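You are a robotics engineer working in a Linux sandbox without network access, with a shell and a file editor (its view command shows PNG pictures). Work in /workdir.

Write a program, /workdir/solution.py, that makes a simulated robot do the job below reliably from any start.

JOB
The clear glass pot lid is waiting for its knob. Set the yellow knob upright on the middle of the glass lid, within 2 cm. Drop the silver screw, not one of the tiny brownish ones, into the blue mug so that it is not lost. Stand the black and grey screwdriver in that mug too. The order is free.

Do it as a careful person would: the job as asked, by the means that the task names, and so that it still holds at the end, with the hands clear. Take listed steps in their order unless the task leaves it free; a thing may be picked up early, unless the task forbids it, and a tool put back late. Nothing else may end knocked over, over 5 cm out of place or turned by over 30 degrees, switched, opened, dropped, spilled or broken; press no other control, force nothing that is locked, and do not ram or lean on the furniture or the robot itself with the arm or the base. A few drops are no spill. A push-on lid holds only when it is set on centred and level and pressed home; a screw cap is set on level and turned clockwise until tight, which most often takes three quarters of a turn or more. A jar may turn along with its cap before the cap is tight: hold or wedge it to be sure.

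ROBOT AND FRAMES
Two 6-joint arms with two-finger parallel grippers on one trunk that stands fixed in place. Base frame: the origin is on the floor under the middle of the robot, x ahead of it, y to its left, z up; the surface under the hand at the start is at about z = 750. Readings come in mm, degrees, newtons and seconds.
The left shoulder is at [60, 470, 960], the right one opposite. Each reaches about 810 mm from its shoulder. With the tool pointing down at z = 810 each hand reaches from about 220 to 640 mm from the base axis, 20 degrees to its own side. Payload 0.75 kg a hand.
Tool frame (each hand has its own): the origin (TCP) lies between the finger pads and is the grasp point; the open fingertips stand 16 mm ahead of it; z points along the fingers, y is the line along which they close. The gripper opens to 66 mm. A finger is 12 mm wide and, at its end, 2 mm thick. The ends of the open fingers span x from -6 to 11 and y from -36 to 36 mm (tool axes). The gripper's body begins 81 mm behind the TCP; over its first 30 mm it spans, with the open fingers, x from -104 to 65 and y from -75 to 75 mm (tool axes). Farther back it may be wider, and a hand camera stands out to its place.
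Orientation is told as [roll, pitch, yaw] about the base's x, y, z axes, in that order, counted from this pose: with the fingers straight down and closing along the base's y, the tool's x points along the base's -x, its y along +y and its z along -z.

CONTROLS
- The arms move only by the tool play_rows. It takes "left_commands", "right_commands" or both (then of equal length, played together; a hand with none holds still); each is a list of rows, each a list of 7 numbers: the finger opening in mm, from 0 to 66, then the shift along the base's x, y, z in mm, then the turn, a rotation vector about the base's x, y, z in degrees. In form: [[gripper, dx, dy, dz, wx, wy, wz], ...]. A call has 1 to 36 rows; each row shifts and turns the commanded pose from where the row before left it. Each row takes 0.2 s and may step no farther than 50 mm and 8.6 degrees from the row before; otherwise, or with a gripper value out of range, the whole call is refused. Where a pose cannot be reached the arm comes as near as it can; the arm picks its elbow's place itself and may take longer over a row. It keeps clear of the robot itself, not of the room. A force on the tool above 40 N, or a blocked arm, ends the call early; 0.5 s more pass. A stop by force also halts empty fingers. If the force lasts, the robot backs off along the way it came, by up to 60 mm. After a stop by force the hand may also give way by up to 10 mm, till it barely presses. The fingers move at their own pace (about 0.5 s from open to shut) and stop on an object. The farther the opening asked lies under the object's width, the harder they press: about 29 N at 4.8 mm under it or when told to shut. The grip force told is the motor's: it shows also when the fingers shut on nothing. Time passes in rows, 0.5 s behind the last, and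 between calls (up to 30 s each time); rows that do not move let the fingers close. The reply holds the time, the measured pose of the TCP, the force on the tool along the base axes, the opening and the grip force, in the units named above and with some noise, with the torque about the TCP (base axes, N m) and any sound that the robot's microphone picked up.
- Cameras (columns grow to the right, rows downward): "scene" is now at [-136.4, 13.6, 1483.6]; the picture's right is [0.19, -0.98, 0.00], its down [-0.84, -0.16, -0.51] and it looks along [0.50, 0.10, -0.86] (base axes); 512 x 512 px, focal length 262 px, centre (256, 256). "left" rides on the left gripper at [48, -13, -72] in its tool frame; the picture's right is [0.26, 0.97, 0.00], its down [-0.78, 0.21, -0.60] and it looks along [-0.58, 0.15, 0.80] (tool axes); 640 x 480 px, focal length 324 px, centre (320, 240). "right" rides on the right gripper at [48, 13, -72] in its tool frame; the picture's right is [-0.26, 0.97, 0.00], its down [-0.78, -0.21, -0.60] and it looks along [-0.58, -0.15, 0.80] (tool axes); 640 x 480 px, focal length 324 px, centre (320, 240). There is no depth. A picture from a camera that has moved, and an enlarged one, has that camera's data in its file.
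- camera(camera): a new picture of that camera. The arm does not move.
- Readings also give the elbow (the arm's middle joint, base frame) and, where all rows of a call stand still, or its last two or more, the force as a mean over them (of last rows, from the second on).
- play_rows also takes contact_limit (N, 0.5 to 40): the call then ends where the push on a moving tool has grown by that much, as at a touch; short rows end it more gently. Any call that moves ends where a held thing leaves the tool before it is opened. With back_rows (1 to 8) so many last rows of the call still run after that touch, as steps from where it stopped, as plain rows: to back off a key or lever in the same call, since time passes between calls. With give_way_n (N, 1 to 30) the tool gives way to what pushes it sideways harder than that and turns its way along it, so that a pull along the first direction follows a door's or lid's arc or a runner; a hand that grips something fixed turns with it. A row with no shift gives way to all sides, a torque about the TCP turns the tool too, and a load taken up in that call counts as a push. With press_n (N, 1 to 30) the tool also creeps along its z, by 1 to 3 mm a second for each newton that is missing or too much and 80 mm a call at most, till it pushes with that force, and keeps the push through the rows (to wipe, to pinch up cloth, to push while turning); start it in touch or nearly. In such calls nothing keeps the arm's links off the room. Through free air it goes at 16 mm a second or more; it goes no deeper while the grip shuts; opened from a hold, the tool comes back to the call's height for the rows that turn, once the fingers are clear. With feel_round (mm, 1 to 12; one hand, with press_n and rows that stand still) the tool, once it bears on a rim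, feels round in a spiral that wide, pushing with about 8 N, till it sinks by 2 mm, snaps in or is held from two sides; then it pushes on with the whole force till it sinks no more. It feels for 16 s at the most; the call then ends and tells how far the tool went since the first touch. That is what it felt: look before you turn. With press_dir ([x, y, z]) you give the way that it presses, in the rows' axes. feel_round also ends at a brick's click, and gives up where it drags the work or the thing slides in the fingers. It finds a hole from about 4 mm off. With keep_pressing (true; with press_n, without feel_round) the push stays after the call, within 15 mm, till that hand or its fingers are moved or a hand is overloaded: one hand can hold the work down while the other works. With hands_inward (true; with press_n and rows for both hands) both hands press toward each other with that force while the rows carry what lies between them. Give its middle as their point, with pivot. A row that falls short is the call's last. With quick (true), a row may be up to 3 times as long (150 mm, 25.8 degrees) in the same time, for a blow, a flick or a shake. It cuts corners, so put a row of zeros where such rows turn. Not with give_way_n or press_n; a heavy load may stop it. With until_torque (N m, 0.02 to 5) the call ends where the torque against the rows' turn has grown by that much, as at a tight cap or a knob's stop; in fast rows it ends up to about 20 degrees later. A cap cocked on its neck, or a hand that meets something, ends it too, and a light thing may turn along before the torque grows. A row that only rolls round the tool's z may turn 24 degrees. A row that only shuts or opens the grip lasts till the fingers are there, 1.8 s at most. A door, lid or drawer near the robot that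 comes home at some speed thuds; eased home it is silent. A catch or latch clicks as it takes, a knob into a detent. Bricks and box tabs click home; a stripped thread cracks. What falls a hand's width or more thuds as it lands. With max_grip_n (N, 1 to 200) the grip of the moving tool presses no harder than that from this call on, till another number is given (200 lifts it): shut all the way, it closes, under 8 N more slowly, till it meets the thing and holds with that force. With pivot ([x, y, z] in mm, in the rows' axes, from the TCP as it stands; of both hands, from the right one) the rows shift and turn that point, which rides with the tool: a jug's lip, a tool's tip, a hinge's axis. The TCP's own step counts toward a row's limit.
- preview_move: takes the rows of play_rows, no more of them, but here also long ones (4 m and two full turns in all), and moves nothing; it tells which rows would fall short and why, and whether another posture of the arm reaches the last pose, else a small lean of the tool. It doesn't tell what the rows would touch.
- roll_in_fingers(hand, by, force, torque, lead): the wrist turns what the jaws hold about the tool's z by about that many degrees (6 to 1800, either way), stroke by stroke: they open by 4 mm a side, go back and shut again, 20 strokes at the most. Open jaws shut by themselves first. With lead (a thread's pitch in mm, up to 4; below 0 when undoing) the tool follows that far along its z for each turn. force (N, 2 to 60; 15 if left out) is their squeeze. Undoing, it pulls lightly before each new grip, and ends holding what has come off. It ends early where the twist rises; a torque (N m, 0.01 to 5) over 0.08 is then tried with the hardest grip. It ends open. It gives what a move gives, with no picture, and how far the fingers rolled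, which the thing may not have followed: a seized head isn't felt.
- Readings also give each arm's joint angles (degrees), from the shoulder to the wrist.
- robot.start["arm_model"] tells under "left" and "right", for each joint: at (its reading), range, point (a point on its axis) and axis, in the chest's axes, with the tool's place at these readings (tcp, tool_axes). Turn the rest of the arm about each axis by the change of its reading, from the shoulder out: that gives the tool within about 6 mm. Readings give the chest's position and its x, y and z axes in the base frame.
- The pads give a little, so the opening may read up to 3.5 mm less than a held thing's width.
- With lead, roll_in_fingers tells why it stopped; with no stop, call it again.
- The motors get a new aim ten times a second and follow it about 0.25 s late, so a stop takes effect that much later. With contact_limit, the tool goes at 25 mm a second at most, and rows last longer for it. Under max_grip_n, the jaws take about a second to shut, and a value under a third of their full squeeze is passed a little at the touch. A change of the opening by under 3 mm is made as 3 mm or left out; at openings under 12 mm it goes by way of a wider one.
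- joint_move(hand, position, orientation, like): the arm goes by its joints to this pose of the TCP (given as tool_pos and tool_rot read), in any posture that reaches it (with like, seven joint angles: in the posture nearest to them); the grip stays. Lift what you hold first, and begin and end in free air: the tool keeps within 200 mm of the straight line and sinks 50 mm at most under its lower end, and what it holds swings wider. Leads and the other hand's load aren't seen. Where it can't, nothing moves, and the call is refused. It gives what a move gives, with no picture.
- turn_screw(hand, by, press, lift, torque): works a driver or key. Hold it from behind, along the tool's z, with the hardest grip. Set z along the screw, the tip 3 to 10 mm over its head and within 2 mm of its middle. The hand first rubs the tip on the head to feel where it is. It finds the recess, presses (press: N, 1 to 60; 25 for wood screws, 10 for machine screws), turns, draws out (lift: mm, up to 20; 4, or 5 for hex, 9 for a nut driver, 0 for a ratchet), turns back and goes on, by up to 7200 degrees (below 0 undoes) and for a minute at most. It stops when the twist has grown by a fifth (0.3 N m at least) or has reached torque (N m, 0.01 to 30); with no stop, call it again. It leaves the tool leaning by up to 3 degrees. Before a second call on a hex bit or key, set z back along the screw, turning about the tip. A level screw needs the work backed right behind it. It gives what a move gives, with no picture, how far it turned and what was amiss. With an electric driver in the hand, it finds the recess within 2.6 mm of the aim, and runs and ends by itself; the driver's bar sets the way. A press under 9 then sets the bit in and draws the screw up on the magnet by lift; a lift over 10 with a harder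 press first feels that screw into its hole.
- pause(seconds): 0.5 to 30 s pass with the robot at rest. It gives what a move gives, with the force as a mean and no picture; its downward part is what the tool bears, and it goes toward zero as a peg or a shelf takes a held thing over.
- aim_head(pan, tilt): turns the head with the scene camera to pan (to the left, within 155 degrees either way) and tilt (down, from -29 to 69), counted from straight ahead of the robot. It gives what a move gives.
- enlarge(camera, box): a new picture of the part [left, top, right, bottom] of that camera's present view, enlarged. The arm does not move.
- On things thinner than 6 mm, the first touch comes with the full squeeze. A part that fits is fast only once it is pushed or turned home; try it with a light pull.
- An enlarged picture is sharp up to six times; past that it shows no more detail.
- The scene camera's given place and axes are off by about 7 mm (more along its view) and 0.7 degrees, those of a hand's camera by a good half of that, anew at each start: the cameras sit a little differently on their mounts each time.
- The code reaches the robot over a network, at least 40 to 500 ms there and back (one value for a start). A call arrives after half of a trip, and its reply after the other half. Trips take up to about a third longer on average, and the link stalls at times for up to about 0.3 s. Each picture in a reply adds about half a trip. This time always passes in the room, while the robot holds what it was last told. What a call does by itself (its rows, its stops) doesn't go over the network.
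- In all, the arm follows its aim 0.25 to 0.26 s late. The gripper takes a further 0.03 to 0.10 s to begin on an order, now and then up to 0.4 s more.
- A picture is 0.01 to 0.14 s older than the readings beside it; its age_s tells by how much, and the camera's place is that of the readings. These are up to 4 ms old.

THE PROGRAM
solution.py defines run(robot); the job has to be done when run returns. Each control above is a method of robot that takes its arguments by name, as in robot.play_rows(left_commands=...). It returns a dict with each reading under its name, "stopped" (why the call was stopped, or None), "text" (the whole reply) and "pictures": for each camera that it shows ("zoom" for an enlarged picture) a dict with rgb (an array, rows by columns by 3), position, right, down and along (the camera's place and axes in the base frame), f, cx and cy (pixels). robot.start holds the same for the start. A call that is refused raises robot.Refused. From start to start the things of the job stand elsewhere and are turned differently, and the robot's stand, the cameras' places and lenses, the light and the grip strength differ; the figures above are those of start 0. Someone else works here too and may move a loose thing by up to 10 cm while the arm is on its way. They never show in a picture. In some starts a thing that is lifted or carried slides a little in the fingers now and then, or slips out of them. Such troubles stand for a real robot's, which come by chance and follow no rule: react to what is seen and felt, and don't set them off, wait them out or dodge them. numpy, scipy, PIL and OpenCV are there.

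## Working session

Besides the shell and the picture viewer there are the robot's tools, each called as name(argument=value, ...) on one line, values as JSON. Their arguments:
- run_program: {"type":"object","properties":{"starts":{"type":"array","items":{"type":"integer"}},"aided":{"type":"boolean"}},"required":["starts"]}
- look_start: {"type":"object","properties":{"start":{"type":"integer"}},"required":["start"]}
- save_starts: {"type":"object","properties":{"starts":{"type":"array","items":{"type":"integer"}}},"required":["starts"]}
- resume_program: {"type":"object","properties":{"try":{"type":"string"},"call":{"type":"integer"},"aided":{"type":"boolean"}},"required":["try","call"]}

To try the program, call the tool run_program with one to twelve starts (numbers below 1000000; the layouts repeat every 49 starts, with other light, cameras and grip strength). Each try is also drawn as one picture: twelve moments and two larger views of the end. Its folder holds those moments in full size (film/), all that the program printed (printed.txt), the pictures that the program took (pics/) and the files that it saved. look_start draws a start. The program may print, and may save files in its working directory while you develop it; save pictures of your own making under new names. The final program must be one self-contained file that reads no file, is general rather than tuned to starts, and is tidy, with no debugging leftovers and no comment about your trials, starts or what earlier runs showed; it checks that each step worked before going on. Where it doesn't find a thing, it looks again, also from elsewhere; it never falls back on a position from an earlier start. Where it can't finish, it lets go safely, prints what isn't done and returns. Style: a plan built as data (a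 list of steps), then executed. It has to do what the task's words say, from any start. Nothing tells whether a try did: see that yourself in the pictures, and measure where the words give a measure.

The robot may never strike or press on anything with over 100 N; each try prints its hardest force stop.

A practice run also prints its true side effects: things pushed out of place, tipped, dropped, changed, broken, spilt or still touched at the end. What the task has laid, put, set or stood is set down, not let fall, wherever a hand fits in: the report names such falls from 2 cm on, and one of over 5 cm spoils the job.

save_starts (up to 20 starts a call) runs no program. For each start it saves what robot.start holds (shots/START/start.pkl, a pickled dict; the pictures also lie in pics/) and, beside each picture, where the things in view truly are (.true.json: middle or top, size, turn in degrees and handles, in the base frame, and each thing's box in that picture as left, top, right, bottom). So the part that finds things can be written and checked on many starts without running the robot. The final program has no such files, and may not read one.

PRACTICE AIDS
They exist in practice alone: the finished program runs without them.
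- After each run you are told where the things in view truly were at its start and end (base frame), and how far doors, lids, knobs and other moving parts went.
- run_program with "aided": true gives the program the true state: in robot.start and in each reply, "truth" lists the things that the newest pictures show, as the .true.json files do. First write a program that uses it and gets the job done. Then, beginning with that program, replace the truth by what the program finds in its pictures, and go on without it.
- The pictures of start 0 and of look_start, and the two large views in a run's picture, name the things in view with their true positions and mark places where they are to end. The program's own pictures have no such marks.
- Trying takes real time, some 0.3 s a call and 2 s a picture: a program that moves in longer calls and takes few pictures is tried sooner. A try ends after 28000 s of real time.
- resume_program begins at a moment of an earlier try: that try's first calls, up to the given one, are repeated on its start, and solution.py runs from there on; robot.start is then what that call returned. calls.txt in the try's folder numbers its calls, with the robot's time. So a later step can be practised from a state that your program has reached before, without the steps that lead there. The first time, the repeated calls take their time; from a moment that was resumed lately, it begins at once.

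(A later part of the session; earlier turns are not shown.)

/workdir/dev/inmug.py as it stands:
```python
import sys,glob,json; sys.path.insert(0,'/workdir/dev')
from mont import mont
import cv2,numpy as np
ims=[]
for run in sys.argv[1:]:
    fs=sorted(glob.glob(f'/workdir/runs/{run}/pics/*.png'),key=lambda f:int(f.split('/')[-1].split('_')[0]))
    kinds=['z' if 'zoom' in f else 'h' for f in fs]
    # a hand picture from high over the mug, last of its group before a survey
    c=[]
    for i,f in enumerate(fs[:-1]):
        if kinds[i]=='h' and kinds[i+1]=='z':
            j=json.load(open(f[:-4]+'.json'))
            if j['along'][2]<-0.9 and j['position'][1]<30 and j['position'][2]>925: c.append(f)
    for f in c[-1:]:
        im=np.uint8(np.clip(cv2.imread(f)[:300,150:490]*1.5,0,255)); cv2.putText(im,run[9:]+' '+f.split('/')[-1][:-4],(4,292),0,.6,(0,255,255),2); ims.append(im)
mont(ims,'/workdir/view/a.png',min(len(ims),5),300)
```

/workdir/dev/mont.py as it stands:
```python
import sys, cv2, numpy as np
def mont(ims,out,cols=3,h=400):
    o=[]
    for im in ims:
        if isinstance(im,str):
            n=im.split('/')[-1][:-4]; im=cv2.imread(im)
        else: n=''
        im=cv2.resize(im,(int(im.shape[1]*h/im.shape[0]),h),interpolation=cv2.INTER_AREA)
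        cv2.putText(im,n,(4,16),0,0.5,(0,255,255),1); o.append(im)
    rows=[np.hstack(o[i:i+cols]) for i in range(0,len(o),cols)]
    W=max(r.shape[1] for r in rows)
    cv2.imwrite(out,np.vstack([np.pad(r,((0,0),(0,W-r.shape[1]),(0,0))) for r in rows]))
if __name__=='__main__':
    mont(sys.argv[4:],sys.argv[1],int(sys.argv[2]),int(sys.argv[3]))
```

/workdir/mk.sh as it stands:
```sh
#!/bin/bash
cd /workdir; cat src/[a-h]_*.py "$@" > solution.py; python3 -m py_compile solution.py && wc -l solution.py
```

run_program(starts=[290,2112,2120,2076,2081,2110,2103,2065,2156,2070,2127,2109])

```text
start 290: the program ran to its end; ended at 360 s after 232 calls; force stops 0; side effects: none; picture: runs/054_start290/film.png
truly, at the start (base frame, mm): lid knob middle [278.0, 444.0, 762.0], turned 15.0 degrees; glass lid middle [392.0, 289.0, 761.0], turned 97.0 degrees; silver screw middle [326.0, 92.0, 757.0], turned 104.0 degrees; mug middle [410.0, -58.0, 797.0], turned -90.0 degrees; cross-head screwdriver middle [300.0, -52.0, 762.0], turned 0.0 degrees; round base cover middle [591.0, 42.0, 848.0], turned -90.0 degrees; black screw middle [591.0, 42.0, 844.0], turned -90.0 degrees; electric pot middle [560.0, 41.0, 802.0], turned -90.0 degrees; pot switch middle [620.0, 123.0, 826.0], turned to -12.0 degrees (shut -12.0, open 12.0)
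truly, at the end (base frame, mm): lid knob middle [395.0, 290.0, 783.0], turned -26.0 degrees; glass lid middle [392.0, 289.0, 761.0], turned 97.0 degrees; silver screw middle [411.0, -36.0, 762.0], turned -128.0 degrees; mug middle [410.0, -58.0, 797.0], turned -90.0 degrees; cross-head screwdriver middle [416.0, -9.0, 875.0], turned 4.0 degrees; power bank middle [466.0, 629.0, 762.0], turned -85.0 degrees; microfibre cloth middle [546.0, -380.0, 772.0], its own corners [[576.0, -292.0, 753.0], [658.0, -460.0, 757.0], [516.0, -461.0, 759.0], [488.0, -300.0, 753.0]], 38% lying open; click pen middle [572.0, 530.0, 758.0], turned -104.0 degrees
truly, parts that move: pot switch turns from -12 (shut) to 12 (open) degrees: -12 at the start, -12 to -12 on the way, -12 at the end; power bank button slides from 0 (shut) to 1 (open) mm: -0 at the start, -0 to -0 on the way, -0 at the end; lid latch turns from 0 (shut) to 60 (open) degrees: -0 at the start, -0 to -0 on the way, -0 at the end; pen button slides from 0 (shut) to 5 (open) mm: -0 at the start, -0 to -0 on the way, -0 at the end
Done: the knob stands on the middle of the lid
Done: the silver screw is in the mug
Done: the screwdriver stands in the mug

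start 2112: the program ran to its end; ended at 259 s after 209 calls; force stops 0; side effects: none; picture: runs/054_start2112/film.png
truly, at the start (base frame, mm): lid knob middle [462.0, 374.0, 762.0], turned -34.0 degrees; glass lid middle [433.0, 156.0, 761.0], turned -95.0 degrees; silver screw middle [375.0, -17.0, 757.0], turned 55.0 degrees; mug middle [448.0, -236.0, 797.0], turned -12.0 degrees; cross-head screwdriver middle [350.0, -152.0, 762.0], turned 0.0 degrees; round base cover middle [641.0, -58.0, 848.0], turned -90.0 degrees; black screw middle [641.0, -58.0, 844.0], turned -90.0 degrees; electric pot middle [610.0, -59.0, 802.0], turned -90.0 degrees; pot switch middle [670.0, 23.0, 826.0], turned to -12.0 degrees (shut -12.0, open 12.0)
truly, at the end (base frame, mm): lid knob middle [441.0, 154.0, 783.0], turned -49.0 degrees; glass lid middle [433.0, 156.0, 761.0], turned -95.0 degrees; silver screw middle [431.0, -228.0, 760.0], turned 65.0 degrees; mug middle [448.0, -236.0, 797.0], turned -12.0 degrees; cross-head screwdriver middle [459.0, -215.0, 872.0], turned -45.0 degrees; power bank middle [516.0, 529.0, 762.0], turned -85.0 degrees; microfibre cloth middle [596.0, -480.0, 772.0], its own corners [[626.0, -392.0, 753.0], [708.0, -560.0, 757.0], [566.0, -561.0, 759.0], [538.0, -400.0, 753.0]], 38% lying open; click pen middle [622.0, 430.0, 758.0], turned -104.0 degrees
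truly, parts that move: pot switch turns from -12 (shut) to 12 (open) degrees: -12 at the start, -12 to -12 on the way, -12 at the end; power bank button slides from 0 (shut) to 1 (open) mm: -0 at the start, -0 to -0 on the way, -0 at the end; pen button slides from 0 (shut) to 5 (open) mm: -0 at the start, -0 to -0 on the way, -0 at the end
Done: the knob stands on the middle of the lid
Done: the silver screw is in the mug
Done: the screwdriver stands in the mug

start 2120: the program ran to its end; ended at 408 s after 337 calls; force stops 0; side effects: none; picture: runs/054_start2120/film.png
truly, at the start (base frame, mm): lid knob middle [216.0, 297.0, 762.0], turned -62.0 degrees; glass lid middle [508.0, 198.0, 761.0], turned -1.0 degrees; mug middle [445.0, -178.0, 797.0], turned 139.0 degrees; cross-head screwdriver middle [300.0, -102.0, 762.0], turned 0.0 degrees; round base cover middle [591.0, -8.0, 848.0], turned -90.0 degrees; black screw middle [591.0, -8.0, 844.0], turned -90.0 degrees; electric pot middle [560.0, -9.0, 802.0], turned -90.0 degrees; pot switch middle [620.0, 73.0, 826.0], turned to -12.0 degrees (shut -12.0, open 12.0); lid latch middle [763.0, -159.0, 922.0], turned to -0.0 degrees (shut 0.0, open 60.0)
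truly, at the end (base frame, mm): lid knob middle [513.0, 200.0, 783.0], turned -30.0 degrees; glass lid middle [508.0, 198.0, 761.0], turned -1.0 degrees; mug middle [446.0, -179.0, 797.0], turned 139.0 degrees; cross-head screwdriver middle [478.0, -166.0, 863.0], turned -46.0 degrees; power bank middle [466.0, 580.0, 762.0], turned -85.0 degrees; microfibre cloth middle [546.0, -430.0, 772.0], its own corners [[576.0, -342.0, 753.0], [658.0, -510.0, 757.0], [516.0, -510.0, 759.0], [488.0, -350.0, 753.0]], 38% lying open; click pen middle [572.0, 480.0, 758.0], turned -104.0 degrees
truly, parts that move: pot switch turns from -12 (shut) to 12 (open) degrees: -12 at the start, -12 to -12 on the way, -12 at the end; lid latch turns from 0 (shut) to 60 (open) degrees: -0 at the start, -0 to -0 on the way, -0 at the end; power bank button slides from 0 (shut) to 1 (open) mm: -0 at the start, -0 to -0 on the way, -0 at the end; pen button slides from 0 (shut) to 5 (open) mm: -0 at the start, -0 to -0 on the way, -0 at the end; cook lever slides from 0 (shut) to 12 (open) mm: -0 at the start, -0 to -0 on the way, -0 at the end; rice cooker lid turns from 0 (shut) to 93 (open) degrees: -0 at the start, -0 to -0 on the way, -0 at the end
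Setback: the fingers missed the knob.
Setback: the fingers missed the knob.
Done: the knob stands on the middle of the lid
Done: the silver screw is in the mug
Done: the screwdriver stands in the mug

start 2076: the program ran to its end; ended at 302 s after 219 calls; force stops 0; side effects: none; picture: runs/054_start2076/film.png
truly, at the start (base frame, mm): lid knob middle [349.0, 200.0, 762.0], turned 61.0 degrees; glass lid middle [534.0, 212.0, 761.0], turned -98.0 degrees; silver screw middle [425.0, 47.0, 757.0], turned 111.0 degrees; mug middle [426.0, -195.0, 797.0], turned -167.0 degrees; cross-head screwdriver middle [300.0, -102.0, 762.0], turned 0.0 degrees; round base cover middle [591.0, -8.0, 848.0], turned -90.0 degrees; pot switch middle [620.0, 73.0, 826.0], turned to -12.0 degrees (shut -12.0, open 12.0); electric pot middle [560.0, -9.0, 802.0], turned -90.0 degrees
truly, at the end (base frame, mm): lid knob middle [542.0, 214.0, 783.0], turned 148.0 degrees; glass lid middle [534.0, 212.0, 761.0], turned -98.0 degrees; mug middle [426.0, -195.0, 797.0], turned -166.0 degrees; cross-head screwdriver middle [451.0, -162.0, 867.0], turned -18.0 degrees; power bank middle [466.0, 580.0, 762.0], turned -85.0 degrees; microfibre cloth middle [546.0, -430.0, 772.0], its own corners [[576.0, -342.0, 753.0], [658.0, -510.0, 757.0], [516.0, -510.0, 759.0], [488.0, -350.0, 753.0]], 38% lying open; click pen middle [572.0, 480.0, 758.0], turned -104.0 degrees
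truly, parts that move: pot switch turns from -12 (shut) to 12 (open) degrees: -12 at the start, -12 to -12 on the way, -12 at the end; power bank button slides from 0 (shut) to 1 (open) mm: -0 at the start, -0 to -0 on the way, -0 at the end; pen button slides from 0 (shut) to 5 (open) mm: -0 at the start, -0 to -0 on the way, -0 at the end; lid latch turns from 0 (shut) to 60 (open) degrees: -0 at the start, -0 to -0 on the way, -0 at the end; cook lever slides from 0 (shut) to 12 (open) mm: -0 at the start, -0 to -0 on the way, -0 at the end; rice cooker lid turns from 0 (shut) to 93 (open) degrees: -0 at the start, -0 to -0 on the way, -0 at the end
Done: the knob stands on the middle of the lid
Done: the silver screw is in the mug
Done: the screwdriver stands in the mug

start 2081: the program ran to its end; ended at 250 s after 205 calls; force stops 0; side effects: none; picture: runs/054_start2081/film.png
truly, at the start (base frame, mm): lid knob middle [375.0, 182.0, 762.0], turned -45.0 degrees; glass lid middle [551.0, 217.0, 761.0], turned -34.0 degrees; silver screw middle [412.0, 47.0, 757.0], turned -38.0 degrees; mug middle [460.0, -108.0, 797.0], turned -90.0 degrees; cross-head screwdriver middle [350.0, -102.0, 762.0], turned 0.0 degrees; round base cover middle [641.0, -8.0, 848.0], turned -90.0 degrees; black screw middle [641.0, -8.0, 844.0], turned -90.0 degrees; electric pot middle [610.0, -9.0, 802.0], turned -90.0 degrees; pot switch middle [670.0, 73.0, 826.0], turned to -12.0 degrees (shut -12.0, open 12.0)
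truly, at the end (base frame, mm): lid knob middle [553.0, 213.0, 783.0], turned -30.0 degrees; glass lid middle [551.0, 217.0, 761.0], turned -34.0 degrees; mug middle [461.0, -107.0, 797.0], turned -89.0 degrees; cross-head screwdriver middle [478.0, -68.0, 869.0], turned -1.0 degrees; power bank middle [516.0, 580.0, 762.0], turned -85.0 degrees; microfibre cloth middle [596.0, -430.0, 772.0], its own corners [[626.0, -342.0, 753.0], [708.0, -510.0, 757.0], [566.0, -510.0, 759.0], [538.0, -350.0, 753.0]], 38% lying open; click pen middle [622.0, 480.0, 758.0], turned -104.0 degrees
truly, parts that move: pot switch turns from -12 (shut) to 12 (open) degrees: -12 at the start, -12 to -12 on the way, -12 at the end; power bank button slides from 0 (shut) to 1 (open) mm: -0 at the start, -0 to -0 on the way, -0 at the end; lid latch turns from 0 (shut) to 60 (open) degrees: -0 at the start, -0 to -0 on the way, -0 at the end; cook lever slides from 0 (shut) to 12 (open) mm: -0 at the start, -0 to -0 on the way, -0 at the end
Done: the knob stands on the middle of the lid
Done: the silver screw is in the mug
Done: the screwdriver stands in the mug

start 2110: the program ran to its end; ended at 424 s after 320 calls; force stops 0; side effects: none; picture: runs/054_start2110/film.png
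truly, at the start (base frame, mm): lid knob middle [421.0, 326.0, 762.0], turned -41.0 degrees; glass lid middle [634.0, 225.0, 761.0], turned 131.0 degrees; silver screw middle [418.0, 159.0, 757.0], turned -1.0 degrees; mug middle [575.0, -176.0, 797.0], turned 173.0 degrees; cross-head screwdriver middle [400.0, -102.0, 762.0], turned 0.0 degrees; round base cover middle [691.0, -8.0, 848.0], turned -90.0 degrees; electric pot middle [660.0, -9.0, 802.0], turned -90.0 degrees
truly, at the end (base frame, mm): lid knob middle [641.0, 220.0, 783.0], turned -30.0 degrees; glass lid middle [634.0, 225.0, 761.0], turned 131.0 degrees; silver screw middle [612.0, -159.0, 760.0], turned 105.0 degrees; mug middle [575.0, -176.0, 797.0], turned 173.0 degrees; cross-head screwdriver middle [601.0, -179.0, 869.0], turned -30.0 degrees; power bank middle [566.0, 580.0, 762.0], turned -85.0 degrees
truly, parts that move: power bank button slides from 0 (shut) to 1 (open) mm: -0 at the start, -0 to -0 on the way, -0 at the end; pot switch turns from -12 (shut) to 12 (open) degrees: -12 at the start, -12 to -12 on the way, -12 at the end; rice cooker lid turns from 0 (shut) to 93 (open) degrees: -0 at the start, -0 to -0 on the way, -0 at the end; lid latch turns from 0 (shut) to 60 (open) degrees: -0 at the start, -0 to -0 on the way, -0 at the end; cook lever slides from 0 (shut) to 12 (open) mm: -0 at the start, -0 to -0 on the way, -0 at the end
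Setback: the screw is not where it was.
Done: the knob stands on the middle of the lid
Done: the silver screw is in the mug
Done: the screwdriver stands in the mug

start 2103: the program ran to its end; ended at 366 s after 264 calls; force stops 0; side effects: none; picture: runs/054_start2103/film.png
truly, at the start (base frame, mm): lid knob middle [278.0, 444.0, 762.0], turned 15.0 degrees; glass lid middle [392.0, 289.0, 761.0], turned 97.0 degrees; silver screw middle [326.0, 92.0, 757.0], turned 104.0 degrees; mug middle [410.0, -58.0, 797.0], turned -90.0 degrees; cross-head screwdriver middle [300.0, -52.0, 762.0], turned 0.0 degrees; round base cover middle [591.0, 42.0, 848.0], turned -90.0 degrees; black screw middle [591.0, 42.0, 844.0], turned -90.0 degrees; electric pot middle [560.0, 41.0, 802.0], turned -90.0 degrees; power bank middle [466.0, 629.0, 762.0], turned -85.0 degrees; click pen middle [572.0, 530.0, 758.0], turned -104.0 degrees; power bank button middle [476.0, 687.0, 775.0], slid to -0.0 (shut 0.0, open 1.0)
truly, at the end (base frame, mm): lid knob middle [394.0, 290.0, 783.0], turned -26.0 degrees; glass lid middle [392.0, 289.0, 761.0], turned 97.0 degrees; silver screw middle [424.0, -34.0, 760.0], turned -56.0 degrees; mug middle [410.0, -58.0, 797.0], turned -90.0 degrees; cross-head screwdriver middle [409.0, -35.0, 869.0], turned 18.0 degrees; power bank middle [466.0, 629.0, 762.0], turned -85.0 degrees; microfibre cloth middle [546.0, -380.0, 772.0], its own corners [[576.0, -292.0, 753.0], [658.0, -460.0, 757.0], [516.0, -461.0, 759.0], [488.0, -300.0, 753.0]], 38% lying open; click pen middle [572.0, 530.0, 758.0], turned -104.0 degrees
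truly, parts that move: power bank button slides from 0 (shut) to 1 (open) mm: -0 at the start, -0 to -0 on the way, -0 at the end; pot switch turns from -12 (shut) to 12 (open) degrees: -12 at the start, -12 to -12 on the way, -12 at the end; lid latch turns from 0 (shut) to 60 (open) degrees: -0 at the start, -0 to -0 on the way, -0 at the end; pen button slides from 0 (shut) to 5 (open) mm: -0 at the start, -0 to -0 on the way, -0 at the end
Setback: the right arm was stopped: stopped in row 4 (right hand): the held thing left the tool; the commanded pose is now the measured one.
Setback: the load slipped out of the fingers.
Done: the knob stands on the middle of the lid
Done: the silver screw is in the mug
Done: the screwdriver stands in the mug

start 2065: the program ran to its end; ended at 370 s after 224 calls; force stops 0; side effects: none; picture: runs/054_start2065/film.png
truly, at the start (base frame, mm): lid knob middle [364.0, 306.0, 762.0], turned -39.0 degrees; glass lid middle [557.0, 274.0, 761.0], turned 158.0 degrees; silver screw middle [428.0, 74.0, 757.0], turned 138.0 degrees; mug middle [460.0, -58.0, 797.0], turned -90.0 degrees; cross-head screwdriver middle [350.0, -52.0, 762.0], turned 0.0 degrees; round base cover middle [641.0, 42.0, 848.0], turned -90.0 degrees; black screw middle [641.0, 42.0, 844.0], turned -90.0 degrees; electric pot middle [610.0, 41.0, 802.0], turned -90.0 degrees; pot switch middle [670.0, 123.0, 826.0], turned to -12.0 degrees (shut -12.0, open 12.0)
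truly, at the end (base frame, mm): lid knob middle [557.0, 270.0, 783.0], turned -14.0 degrees; glass lid middle [557.0, 274.0, 761.0], turned 159.0 degrees; silver screw middle [460.0, -43.0, 761.0], turned -126.0 degrees; mug middle [460.0, -58.0, 797.0], turned -90.0 degrees; cross-head screwdriver middle [462.0, -73.0, 872.0], turned 12.0 degrees; power bank middle [516.0, 630.0, 762.0], turned -85.0 degrees; microfibre cloth middle [596.0, -380.0, 772.0], its own corners [[626.0, -292.0, 753.0], [708.0, -460.0, 757.0], [566.0, -460.0, 759.0], [538.0, -300.0, 753.0]], 38% lying open; click pen middle [622.0, 530.0, 758.0], turned -104.0 degrees
truly, parts that move: pot switch turns from -12 (shut) to 12 (open) degrees: -12 at the start, -12 to -12 on the way, -12 at the end; power bank button slides from 0 (shut) to 1 (open) mm: -0 at the start, -0 to -0 on the way, -0 at the end; lid latch turns from 0 (shut) to 60 (open) degrees: -0 at the start, -0 to -0 on the way, -0 at the end
Done: the knob stands on the middle of the lid
Done: the silver screw is in the mug
Done: the screwdriver stands in the mug

start 2156: the program ran to its end; ended at 336 s after 205 calls; force stops 0; side effects: none; picture: runs/054_start2156/film.png
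truly, at the start (base frame, mm): lid knob middle [293.0, 435.0, 762.0], turned 167.0 degrees; glass lid middle [431.0, 197.0, 761.0], turned -88.0 degrees; silver screw middle [352.0, -23.0, 757.0], turned -56.0 degrees; mug middle [389.0, -221.0, 797.0], turned 7.0 degrees; cross-head screwdriver middle [300.0, -102.0, 762.0], turned 0.0 degrees; round base cover middle [591.0, -8.0, 848.0], turned -90.0 degrees; black screw middle [591.0, -8.0, 844.0], turned -90.0 degrees; electric pot middle [560.0, -9.0, 802.0], turned -90.0 degrees; lid latch middle [763.0, -159.0, 922.0], turned to -0.0 degrees (shut 0.0, open 60.0); click pen middle [572.0, 480.0, 758.0], turned -104.0 degrees
truly, at the end (base frame, mm): lid knob middle [429.0, 191.0, 783.0], turned 153.0 degrees; glass lid middle [431.0, 197.0, 761.0], turned -88.0 degrees; mug middle [389.0, -221.0, 797.0], turned 7.0 degrees; cross-head screwdriver middle [379.0, -192.0, 870.0], turned -3.0 degrees; power bank middle [466.0, 580.0, 762.0], turned -85.0 degrees; microfibre cloth middle [546.0, -430.0, 772.0], its own corners [[576.0, -342.0, 753.0], [658.0, -510.0, 757.0], [516.0, -510.0, 759.0], [488.0, -350.0, 753.0]], 38% lying open; click pen middle [572.0, 480.0, 758.0], turned -104.0 degrees
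truly, parts that move: lid latch turns from 0 (shut) to 60 (open) degrees: -0 at the start, -0 to -0 on the way, -0 at the end; power bank button slides from 0 (shut) to 1 (open) mm: -0 at the start, -0 to -0 on the way, -0 at the end; pen button slides from 0 (shut) to 5 (open) mm: -0 at the start, -0 to -0 on the way, -0 at the end
Done: the knob stands on the middle of the lid
Done: the silver screw is in the mug
Done: the screwdriver stands in the mug

start 2070: the program ran to its end; ended at 364 s after 287 calls; force stops 0; side effects: none; picture: runs/054_start2070/film.png
truly, at the start (base frame, mm): lid knob middle [278.0, 237.0, 762.0], turned -136.0 degrees; glass lid middle [541.0, 224.0, 761.0], turned 85.0 degrees; silver screw middle [404.0, 12.0, 757.0], turned -169.0 degrees; mug middle [469.0, -196.0, 797.0], turned -157.0 degrees; cross-head screwdriver middle [350.0, -102.0, 762.0], turned 0.0 degrees; round base cover middle [641.0, -8.0, 848.0], turned -90.0 degrees; black screw middle [641.0, -8.0, 844.0], turned -90.0 degrees; electric pot middle [610.0, -9.0, 802.0], turned -90.0 degrees
truly, at the end (base frame, mm): lid knob middle [542.0, 220.0, 783.0], turned 147.0 degrees; glass lid middle [541.0, 224.0, 761.0], turned 85.0 degrees; mug middle [469.0, -196.0, 797.0], turned -157.0 degrees; cross-head screwdriver middle [513.0, -195.0, 869.0], turned -2.0 degrees; power bank middle [516.0, 580.0, 762.0], turned -85.0 degrees; microfibre cloth middle [596.0, -430.0, 772.0], its own corners [[626.0, -342.0, 753.0], [708.0, -510.0, 757.0], [566.0, -510.0, 759.0], [538.0, -350.0, 753.0]], 38% lying open; click pen middle [622.0, 480.0, 758.0], turned -104.0 degrees
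truly, parts that move: power bank button slides from 0 (shut) to 1 (open) mm: -0 at the start, -0 to -0 on the way, -0 at the end; cook lever slides from 0 (shut) to 12 (open) mm: -0 at the start, -0 to -0 on the way, -0 at the end; lid latch turns from 0 (shut) to 60 (open) degrees: -0 at the start, -0 to -0 on the way, -0 at the end
Setback: the knob is not where it was.
Done: the knob stands on the middle of the lid
Done: the silver screw is in the mug
Done: the screwdriver stands in the mug

start 2127: the program ran to its end; ended at 381 s after 267 calls; force stops 0; side effects: none; picture: runs/054_start2127/film.png
truly, at the start (base frame, mm): lid knob middle [380.0, 315.0, 762.0], turned 164.0 degrees; glass lid middle [528.0, 125.0, 761.0], turned -179.0 degrees; silver screw middle [397.0, -82.0, 757.0], turned -99.0 degrees; mug middle [460.0, -158.0, 797.0], turned -90.0 degrees; cross-head screwdriver middle [350.0, -152.0, 762.0], turned 0.0 degrees; round base cover middle [641.0, -58.0, 848.0], turned -90.0 degrees
truly, at the end (base frame, mm): lid knob middle [530.0, 124.0, 783.0], turned 148.0 degrees; glass lid middle [528.0, 125.0, 761.0], turned -179.0 degrees; mug middle [460.0, -156.0, 797.0], turned -94.0 degrees; cross-head screwdriver middle [473.0, -144.0, 869.0], turned -94.0 degrees; power bank middle [516.0, 529.0, 762.0], turned -85.0 degrees; microfibre cloth middle [596.0, -480.0, 772.0], its own corners [[626.0, -392.0, 753.0], [708.0, -560.0, 757.0], [566.0, -561.0, 759.0], [538.0, -400.0, 753.0]], 38% lying open; click pen middle [622.0, 430.0, 758.0], turned -104.0 degrees
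truly, parts that move: power bank button slides from 0 (shut) to 1 (open) mm: -0 at the start, -0 to -0 on the way, -0 at the end; pen button slides from 0 (shut) to 5 (open) mm: -0 at the start, -0 to -0 on the way, -0 at the end; pot switch turns from -12 (shut) to 12 (open) degrees: -12 at the start, -12 to -12 on the way, -12 at the end; cook lever slides from 0 (shut) to 12 (open) mm: -0 at the start, -0 to -0 on the way, -0 at the end
Setback: the right arm was stopped: stopped in row 6 (right hand): the held thing left the tool; the commanded pose is now the measured one.
Setback: the load slipped out of the fingers.
Done: the knob stands on the middle of the lid
Done: the silver screw is in the mug
Done: the screwdriver stands in the mug

start 2109: the program ran to its end; ended at 366 s after 302 calls; force stops 0; side effects: none; picture: runs/054_start2109/film.png
truly, at the start (base frame, mm): lid knob middle [332.0, 211.0, 762.0], turned 159.0 degrees; glass lid middle [587.0, 182.0, 761.0], turned -1.0 degrees; silver screw middle [318.0, 146.0, 757.0], turned 147.0 degrees; mug middle [439.0, -190.0, 797.0], turned 60.0 degrees; cross-head screwdriver middle [350.0, -102.0, 762.0], turned 0.0 degrees; round base cover middle [641.0, -8.0, 848.0], turned -90.0 degrees; pot switch middle [670.0, 73.0, 826.0], turned to -12.0 degrees (shut -12.0, open 12.0); electric pot middle [610.0, -9.0, 802.0], turned -90.0 degrees
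truly, at the end (base frame, mm): lid knob middle [587.0, 177.0, 783.0], turned -25.0 degrees; glass lid middle [587.0, 182.0, 761.0], turned -1.0 degrees; silver screw middle [440.0, -209.0, 760.0], turned 125.0 degrees; mug middle [440.0, -190.0, 797.0], turned 59.0 degrees; cross-head screwdriver middle [423.0, -205.0, 869.0], turned -32.0 degrees; power bank middle [516.0, 580.0, 762.0], turned -85.0 degrees; microfibre cloth middle [596.0, -430.0, 772.0], its own corners [[626.0, -342.0, 753.0], [708.0, -510.0, 757.0], [566.0, -510.0, 759.0], [538.0, -350.0, 753.0]], 38% lying open; click pen middle [622.0, 480.0, 758.0], turned -104.0 degrees
truly, parts that move: pot switch turns from -12 (shut) to 12 (open) degrees: -12 at the start, -12 to -12 on the way, -12 at the end; power bank button slides from 0 (shut) to 1 (open) mm: -0 at the start, -0 to -0 on the way, -0 at the end; cook lever slides from 0 (shut) to 12 (open) mm: -0 at the start, -0 to -0 on the way, -0 at the end; lid latch turns from 0 (shut) to 60 (open) degrees: -0 at the start, -0 to -0 on the way, -0 at the end
Setback: the knob is not where it was.
Done: the knob stands on the middle of the lid
Done: the silver screw is in the mug
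Done: the screwdriver stands in the mug
```

```bash
cd /workdir && python3 dev/inmug.py 054_start2120 054_start2076 054_start2081 054_start2156 054_start2070 054_start2127; sed -n 28,130p runs/054_start2120/calls.txt | cut -c1-110 | awk '{print $1,$2,$4}' | tr '\n' ';'; ls runs/054_start2120/pics | grep png | sed -n 14,60p | tr '\n' ' '
```

```text
28 34.0 enlarge;29 35.7 preview_move;30 35.8 preview_move;31 43.6 play_rows;32 46.0 play_rows;33 46.1 camera;34 46.4 preview_move;35 46.5 preview_move;36 46.6 preview_move;37 46.7 preview_move;38 46.8 preview_move;39 46.9 preview_move;40 48.9 play_rows;41 49.0 camera;42 50.9 play_rows;43 51.0 camera;44 52.5 play_rows;45 53.9 play_rows;46 55.1 play_rows;47 56.4 play_rows;48 57.6 play_rows;49 58.8 play_rows;50 60.0 play_rows;51 61.1 play_rows;52 62.5 play_rows;53 63.7 play_rows;54 65.3 play_rows;55 68.5 play_rows;56 76.3 play_rows;57 78.5 play_rows;58 78.6 enlarge;59 78.7 enlarge;60 78.8 enlarge;61 79.0 enlarge;62 79.1 enlarge;63 79.2 enlarge;64 80.7 preview_move;65 80.8 preview_move;66 88.6 play_rows;67 90.8 play_rows;68 90.9 camera;69 91.1 preview_move;70 91.2 preview_move;71 91.3 preview_move;72 91.4 preview_move;73 91.5 preview_move;74 91.6 preview_move;75 91.6 preview_move;76 91.7 preview_move;77 91.8 preview_move;78 91.9 preview_move;79 92.0 preview_move;80 92.1 preview_move;81 92.2 preview_move;82 94.4 play_rows;83 94.4 camera;84 96.3 play_rows;85 96.4 camera;86 97.9 play_rows;87 99.5 play_rows;88 100.7 play_rows;89 101.9 play_rows;90 103.1 play_rows;91 104.3 play_rows;92 105.7 play_rows;93 106.8 play_rows;94 108.7 play_rows;95 111.8 play_rows;96 119.8 play_rows;97 122.0 play_rows;98 122.0 enlarge;99 122.2 enlarge;100 122.3 enlarge;101 122.4 enlarge;102 122.5 enlarge;103 122.6 enlarge;104 124.2 preview_move;105 124.3 preview_move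;106 132.1 play_rows;107 134.3 play_rows;108 134.4 camera;109 134.6 preview_move;110 134.7 preview_move;111 134.8 preview_move;112 134.9 preview_move;113 135.0 preview_move;114 135.0 preview_move;115 135.1 preview_move;116 135.2 preview_move;117 135.3 preview_move;118 135.4 preview_move;119 135.5 preview_move;120 135.5 preview_move;121 135.6 preview_move;122 135.7 preview_move;123 135.8 preview_move;124 135.9 preview_move;125 136.0 preview_move;126 136.1 preview_move;127 143.9 play_rows;128 143.9 camera;129 145.8 play_rows;130 145.9 camera;031_zoom.png 032_zoom.png 033_zoom.png 039_left.png 048_left.png 050_left.png 069_zoom.png 070_zoom.png 071_zoom.png 072_zoom.png 073_zoom.png 074_zoom.png 080_left.png 096_left.png 098_left.png 115_zoom.png 116_zoom.png 117_zoom.png 118_zoom.png 119_zoom.png 120_zoom.png 126_left.png 147_left.png 149_left.png 177_left.png 181_left.png 200_zoom.png 201_zoom.png 202_zoom.png 203_zoom.png 204_zoom.png 205_zoom.png 211_right.png 214_right.png 216_right.png 218_right.png 221_right.png 238_right.png 255_right.png 264_right.png 277_right.png 287_right.png 290_right.png 297_zoom.png 298_zoom.png 299_zoom.png 301_zoom.png 
```

View /workdir/view/a.png

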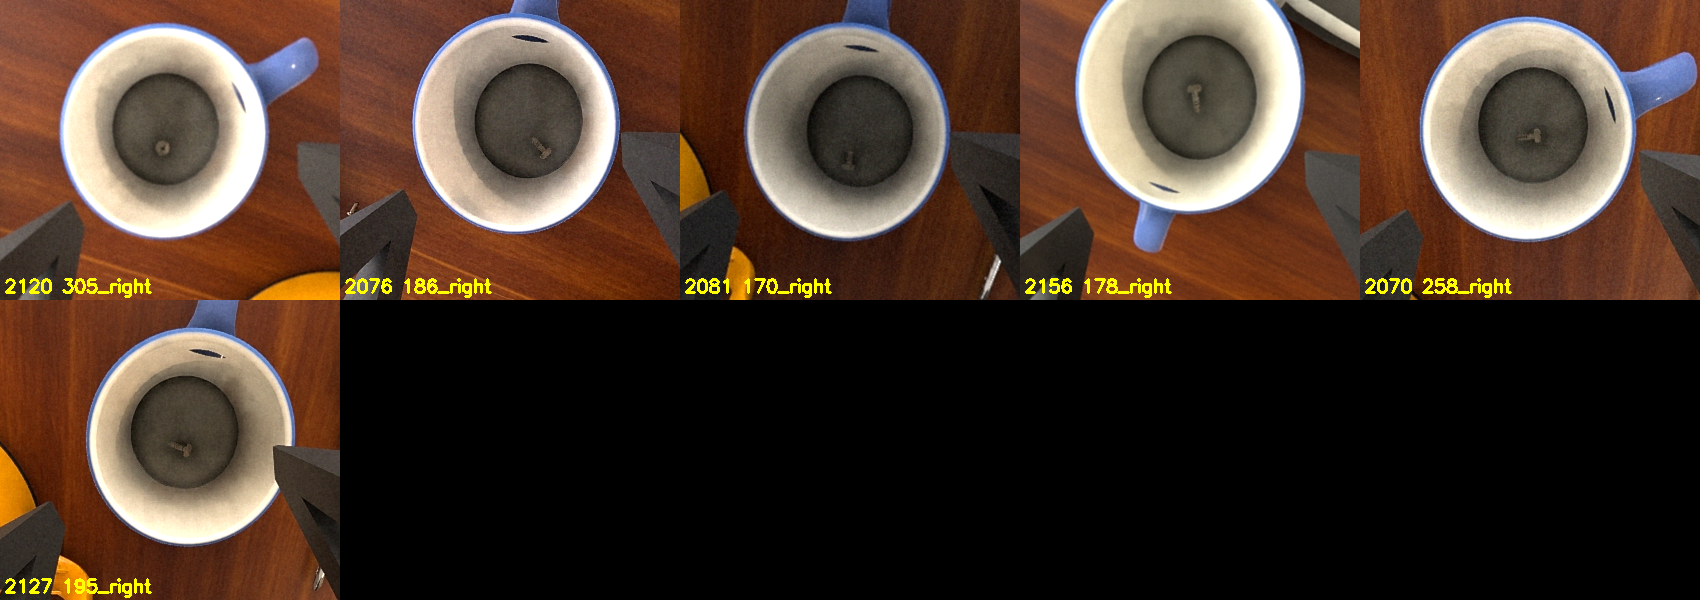

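View /workdir/runs/054_start2120/film.png

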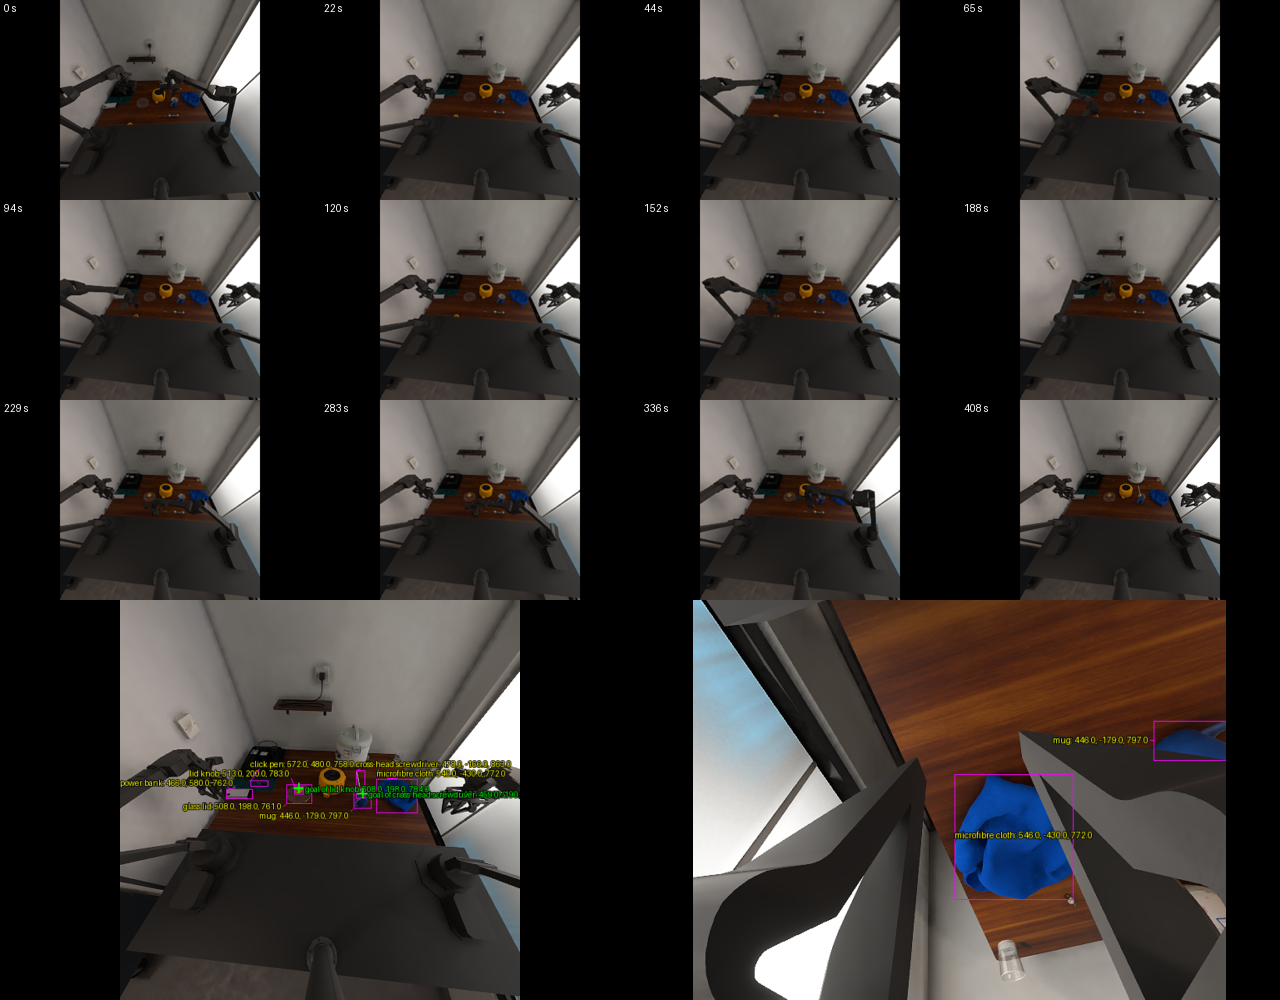

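```bash
cd /workdir && python3 - <<'EOF'
import sys; sys.path.insert(0,'/workdir/dev')
from mont import mont
import cv2
ims=[]
for n in ['039','048','050','080','096','098','126','147','149']:
    im=cv2.imread(f'/workdir/runs/054_start2120/pics/{n}_left.png'); cv2.putText(im,n,(4,470),0,1,(0,255,255),2); ims.append(im)
mont(ims,'/workdir/view/a.png',3,330)
EOF
cat dev/trace.py dev/knob_only.py; sed -n 44,55p runs/054_start2120/calls.txt | cut -c1-300
```

```text
import pickle, traceback
np.set_printoptions(precision=1, suppress=True, linewidth=200)
LOG, TRUTH, CALLS, STEPS = [], {}, [0], []
_print, _out = print, open('trace.txt', 'w')
def print(*a, **k):
    k.pop('file', None); _print(*a, **k, file=_out, flush=True)
    if not str(a[0]).startswith((' ','Done')): _print(*a, **k)
class Spy:
    def __init__(self, robot): self._r = robot; self.start = robot.start; self.Refused = robot.Refused; self._note(robot.start)
    def _note(self, r):
        for t in r.get('truth') or []:
            old = TRUTH.get(t['name']); TRUTH[t['name']] = t
            if old and t['name'] != 'tiny screw' and (np.linalg.norm(np.subtract(old['centre'], t['centre'])) > 2.5 or abs(old.get('tilt',0)-t.get('tilt',0)) > 5):
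                print(f"      [{CALLS[0]}] true {t['name']} {t['centre']} yaw {t.get('yaw')} tilt {t.get('tilt')}")
    def __getattr__(self, name):
        f = getattr(self._r, name)
        def call(**k):
            CALLS[0] += 1; r = f(**k); self._note(r)
            if r.get('stopped'): print(f"      [{CALLS[0]}] stopped", r['stopped'][:80], {k: r[k] for k in r if k.endswith(('t_force', 'tool_pos', 'angles'))})
            for key in r:
                if 'out of reach' in key: _print(f"[{CALLS[0]}] SHORT", r[key])
            if 'ound' in r.get('text', ''): print(f"      [{CALLS[0]}]", [l for l in r['text'].splitlines() if 'ound' in l])
            return r
        return call
def _wrap(owner, name, after):
    f = getattr(owner, name) if not isinstance(owner, dict) else owner[name]
    def g(*a, **k):
        r = f(*a, **k); after(r, *a); return r
    owner.__setitem__(name, g) if isinstance(owner, dict) else setattr(owner, name, g)
def _who(): return [f.name for f in traceback.extract_stack() if f.name not in ('g', 'call', '<lambda>', '_who', '_pic')][-3:]
def _pic(p, arm=None):
    ok, jpg = cv2.imencode('.png', p.rgb)
    LOG.append((CALLS[0], _who(), dict(p.__dict__, rgb=jpg, free=np.packbits(p.free)), arm and (arm.name, arm.pos, arm.rot, arm.width), dict(TRUTH)))
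_wrap(Eyes, 'head', lambda r, *a: _pic(r))
_wrap(Eyes, 'hand', lambda r, s, arm: _pic(r, arm))
def _show(name):
    def after(r, *a):
        if _who()[-2] not in ('room', 'find_screw_closely'): print(f"   [{CALLS[0]}] {name}", r and f"{r.point} ax {r.axis} s{r.score:.2f} v{r.in_view:.2f}")
    return after
for _n in ('find_knob', 'find_lid', 'find_mug', 'find_driver', 'find_screw', 'find_screw_closely', 'find_held_driver'): _wrap(globals(), _n, _show(_n))
_wrap(Job, 'choose', lambda r, s, arm, *a: print(f"   choose {arm.name}", r and f'{r[0]:.1f} {np.array(r[1])}'))
_wrap(Arm, 'touch_down', lambda r, arm, *a: print(f"   [{CALLS[0]}] touch {r} {arm.pos} z/lag/F", *STEPS[-7:]) or STEPS.clear())
_wrap(Arm, 'set_grip', lambda r, arm, g: print(f"   [{CALLS[0]}] grip {arm.name} {g:.0f} -> {arm.width} at {arm.pos}"))
_wrap(globals(), 'upright_frame', lambda r, job, arm, h: print(f'   upright yaw {r[0]:.0f} az {bearing(h - arm.chain.shoulder):.0f}'))
_wrap(globals(), 'speck_in_mug', lambda r, *a: print(f'   [{CALLS[0]}] speck {r:.3f}'))
_wrap(globals(), 'change_in_mouth', lambda r, *a: print(f'   [{CALLS[0]}] detail {r:.3f}'))
_wrap(Eyes, 'calibrate', lambda r, s, arm, *a: print(f'   [{CALLS[0]}] mount {arm.name}', s.mount_errors[arm]))
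_wrap(ScrewFollower, '__call__', lambda r, s, *a: print(f"   [{CALLS[0]}] follow", r and f"{r.point} ax {r.axis} s{r.score:.2f}", s.evidence.round(2).tolist()))
_follow = Arm.follow
def _f(self, track, free=True):
    try: _follow(self, track, free)
    finally:
        m = self.chain.pose(track[-1])[0] - self.pos
        if not free: STEPS.append(f'{self.pos[2]:.1f}/{-m[2]:.0f}/{self.force[2]:.0f}')
        if free and np.linalg.norm(m) > 7: print(f'      [{CALLS[0]}] MISS {self.name} {m} at {self.pos} lead {self.lead[1]} {self.lead[-1]}')
Arm.follow = _f
_run = run
def run(robot):
    try: _run(Spy(robot))
    except Exception: print(traceback.format_exc())
    finally: print(' END', {k: (v['centre'], v.get('tilt')) for k, v in TRUTH.items() if k in ('lid knob', 'glass lid', 'silver screw', 'mug', 'cross-head screwdriver')}); pickle.dump(LOG, open('log.pkl', 'wb'))
_wrap(Arm, 'may_take', lambda r, arm, p: r or print(f'      [{CALLS[0]}] refused posture', p[-1]))
_pinch = Arm.pinch
def _p(self, squeeze):
    p0 = self.pos; _pinch(self, squeeze); print('   pinch shift (tool axes)', (self.pos - p0) @ self.rot, 'width', self.width)
Arm.pinch = _p
_ah = at_height
def at_height(p, z):
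    r = _ah(p, z)
    if isinstance(z, int) and z == 0 and _who()[-2] == 'straddle_screw': print('   straddle miss', r)
    return r

del PLAN[1:]
44 52.5 s play_rows
45 53.9 s play_rows
46 55.1 s play_rows
47 56.4 s play_rows
48 57.6 s play_rows
49 58.8 s play_rows
50 60.0 s play_rows
51 61.1 s play_rows
52 62.5 s play_rows
53 63.7 s play_rows
54 65.3 s play_rows
55 68.5 s play_rows
```

View /workdir/view/a.png

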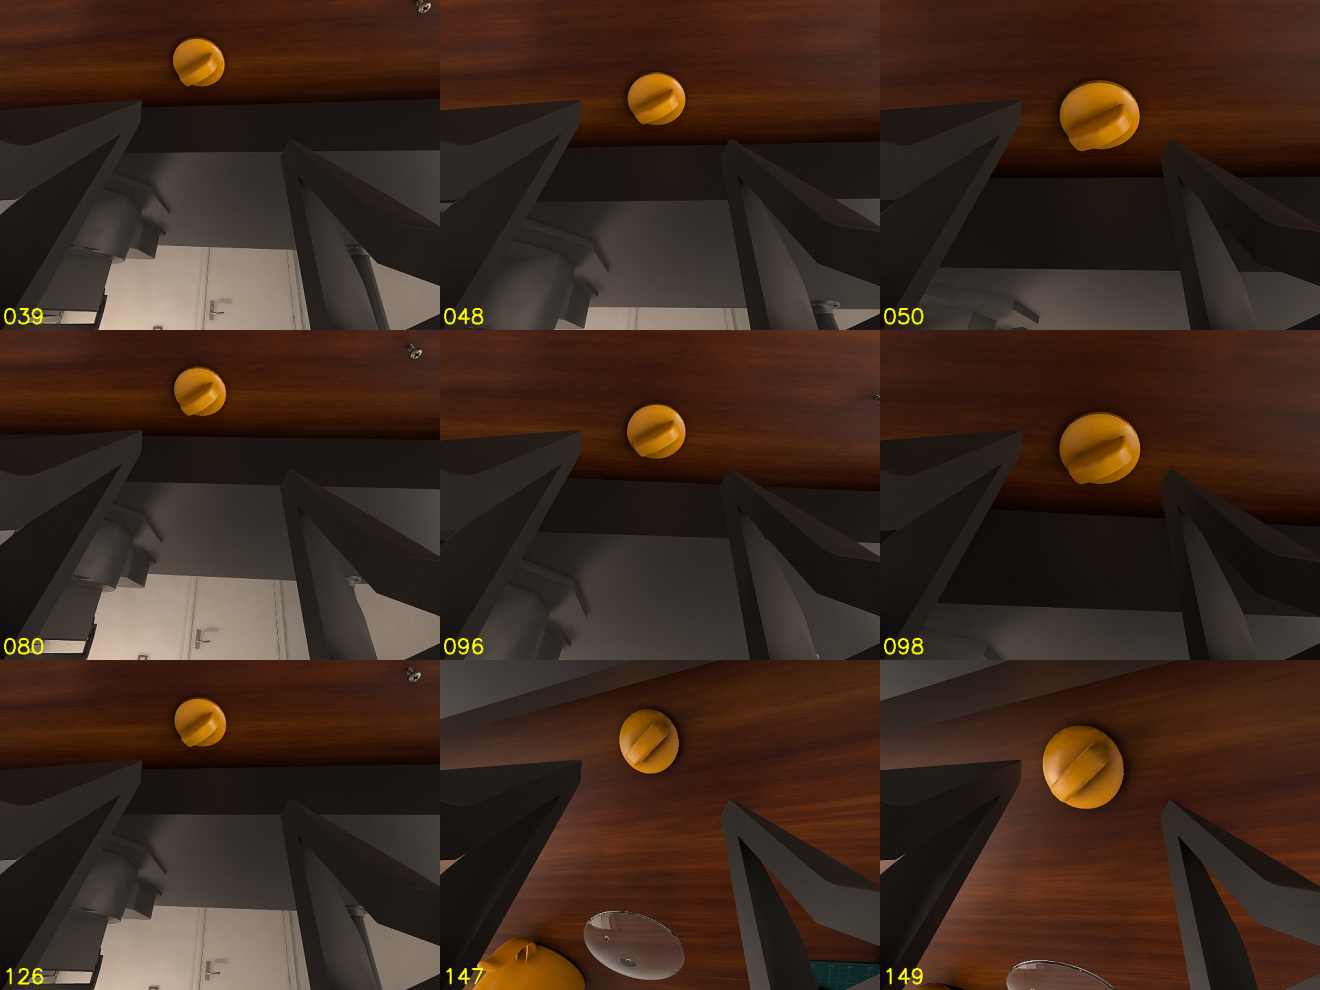

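```bash
cd /workdir && cp solution.py final_candidate_4.py && ./mk.sh dev/trace.py dev/knob_only.py
```

```text
1495 solution.py
```

run_program(starts=[2120], aided=true)

```text
start 2120: the program ran to its end; ended at 259 s after 209 calls; force stops 0; side effects: none; picture: runs/055_start2120/film.png
truly, at the start (base frame, mm): lid knob middle [216.0, 297.0, 762.0], turned -62.0 degrees; glass lid middle [508.0, 198.0, 761.0], turned -1.0 degrees; mug middle [445.0, -178.0, 797.0], turned 139.0 degrees; cross-head screwdriver middle [300.0, -102.0, 762.0], turned 0.0 degrees; round base cover middle [591.0, -8.0, 848.0], turned -90.0 degrees; black screw middle [591.0, -8.0, 844.0], turned -90.0 degrees; electric pot middle [560.0, -9.0, 802.0], turned -90.0 degrees; pot switch middle [620.0, 73.0, 826.0], turned to -12.0 degrees (shut -12.0, open 12.0); lid latch middle [763.0, -159.0, 922.0], turned to -0.0 degrees (shut 0.0, open 60.0)
truly, at the end (base frame, mm): lid knob middle [512.0, 198.0, 783.0], turned 150.0 degrees; glass lid middle [508.0, 198.0, 761.0], turned -1.0 degrees; mug middle [445.0, -178.0, 797.0], turned 139.0 degrees; cross-head screwdriver middle [300.0, -102.0, 762.0], turned 0.0 degrees; power bank middle [466.0, 580.0, 762.0], turned -85.0 degrees; microfibre cloth middle [546.0, -430.0, 772.0], its own corners [[576.0, -342.0, 753.0], [658.0, -510.0, 757.0], [516.0, -510.0, 759.0], [488.0, -350.0, 753.0]], 38% lying open; click pen middle [572.0, 480.0, 758.0], turned -104.0 degrees
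truly, parts that move: pot switch turns from -12 (shut) to 12 (open) degrees: -12 at the start, -12 to -12 on the way, -12 at the end; lid latch turns from 0 (shut) to 60 (open) degrees: -0 at the start, -0 to -0 on the way, -0 at the end; power bank button slides from 0 (shut) to 1 (open) mm: -0 at the start, -0 to -0 on the way, -0 at the end; pen button slides from 0 (shut) to 5 (open) mm: -0 at the start, -0 to -0 on the way, -0 at the end; cook lever slides from 0 (shut) to 12 (open) mm: -0 at the start, -0 to -0 on the way, -0 at the end
[ WARN:0@5.818] global loadsave.cpp:1617 imencodeWithMetadata Unsupported depth image for selected encoder is fallbacked to CV_8U.
Setback: the fingers missed the knob.
Setback: the fingers missed the knob.
Setback: the fingers missed the knob.
```

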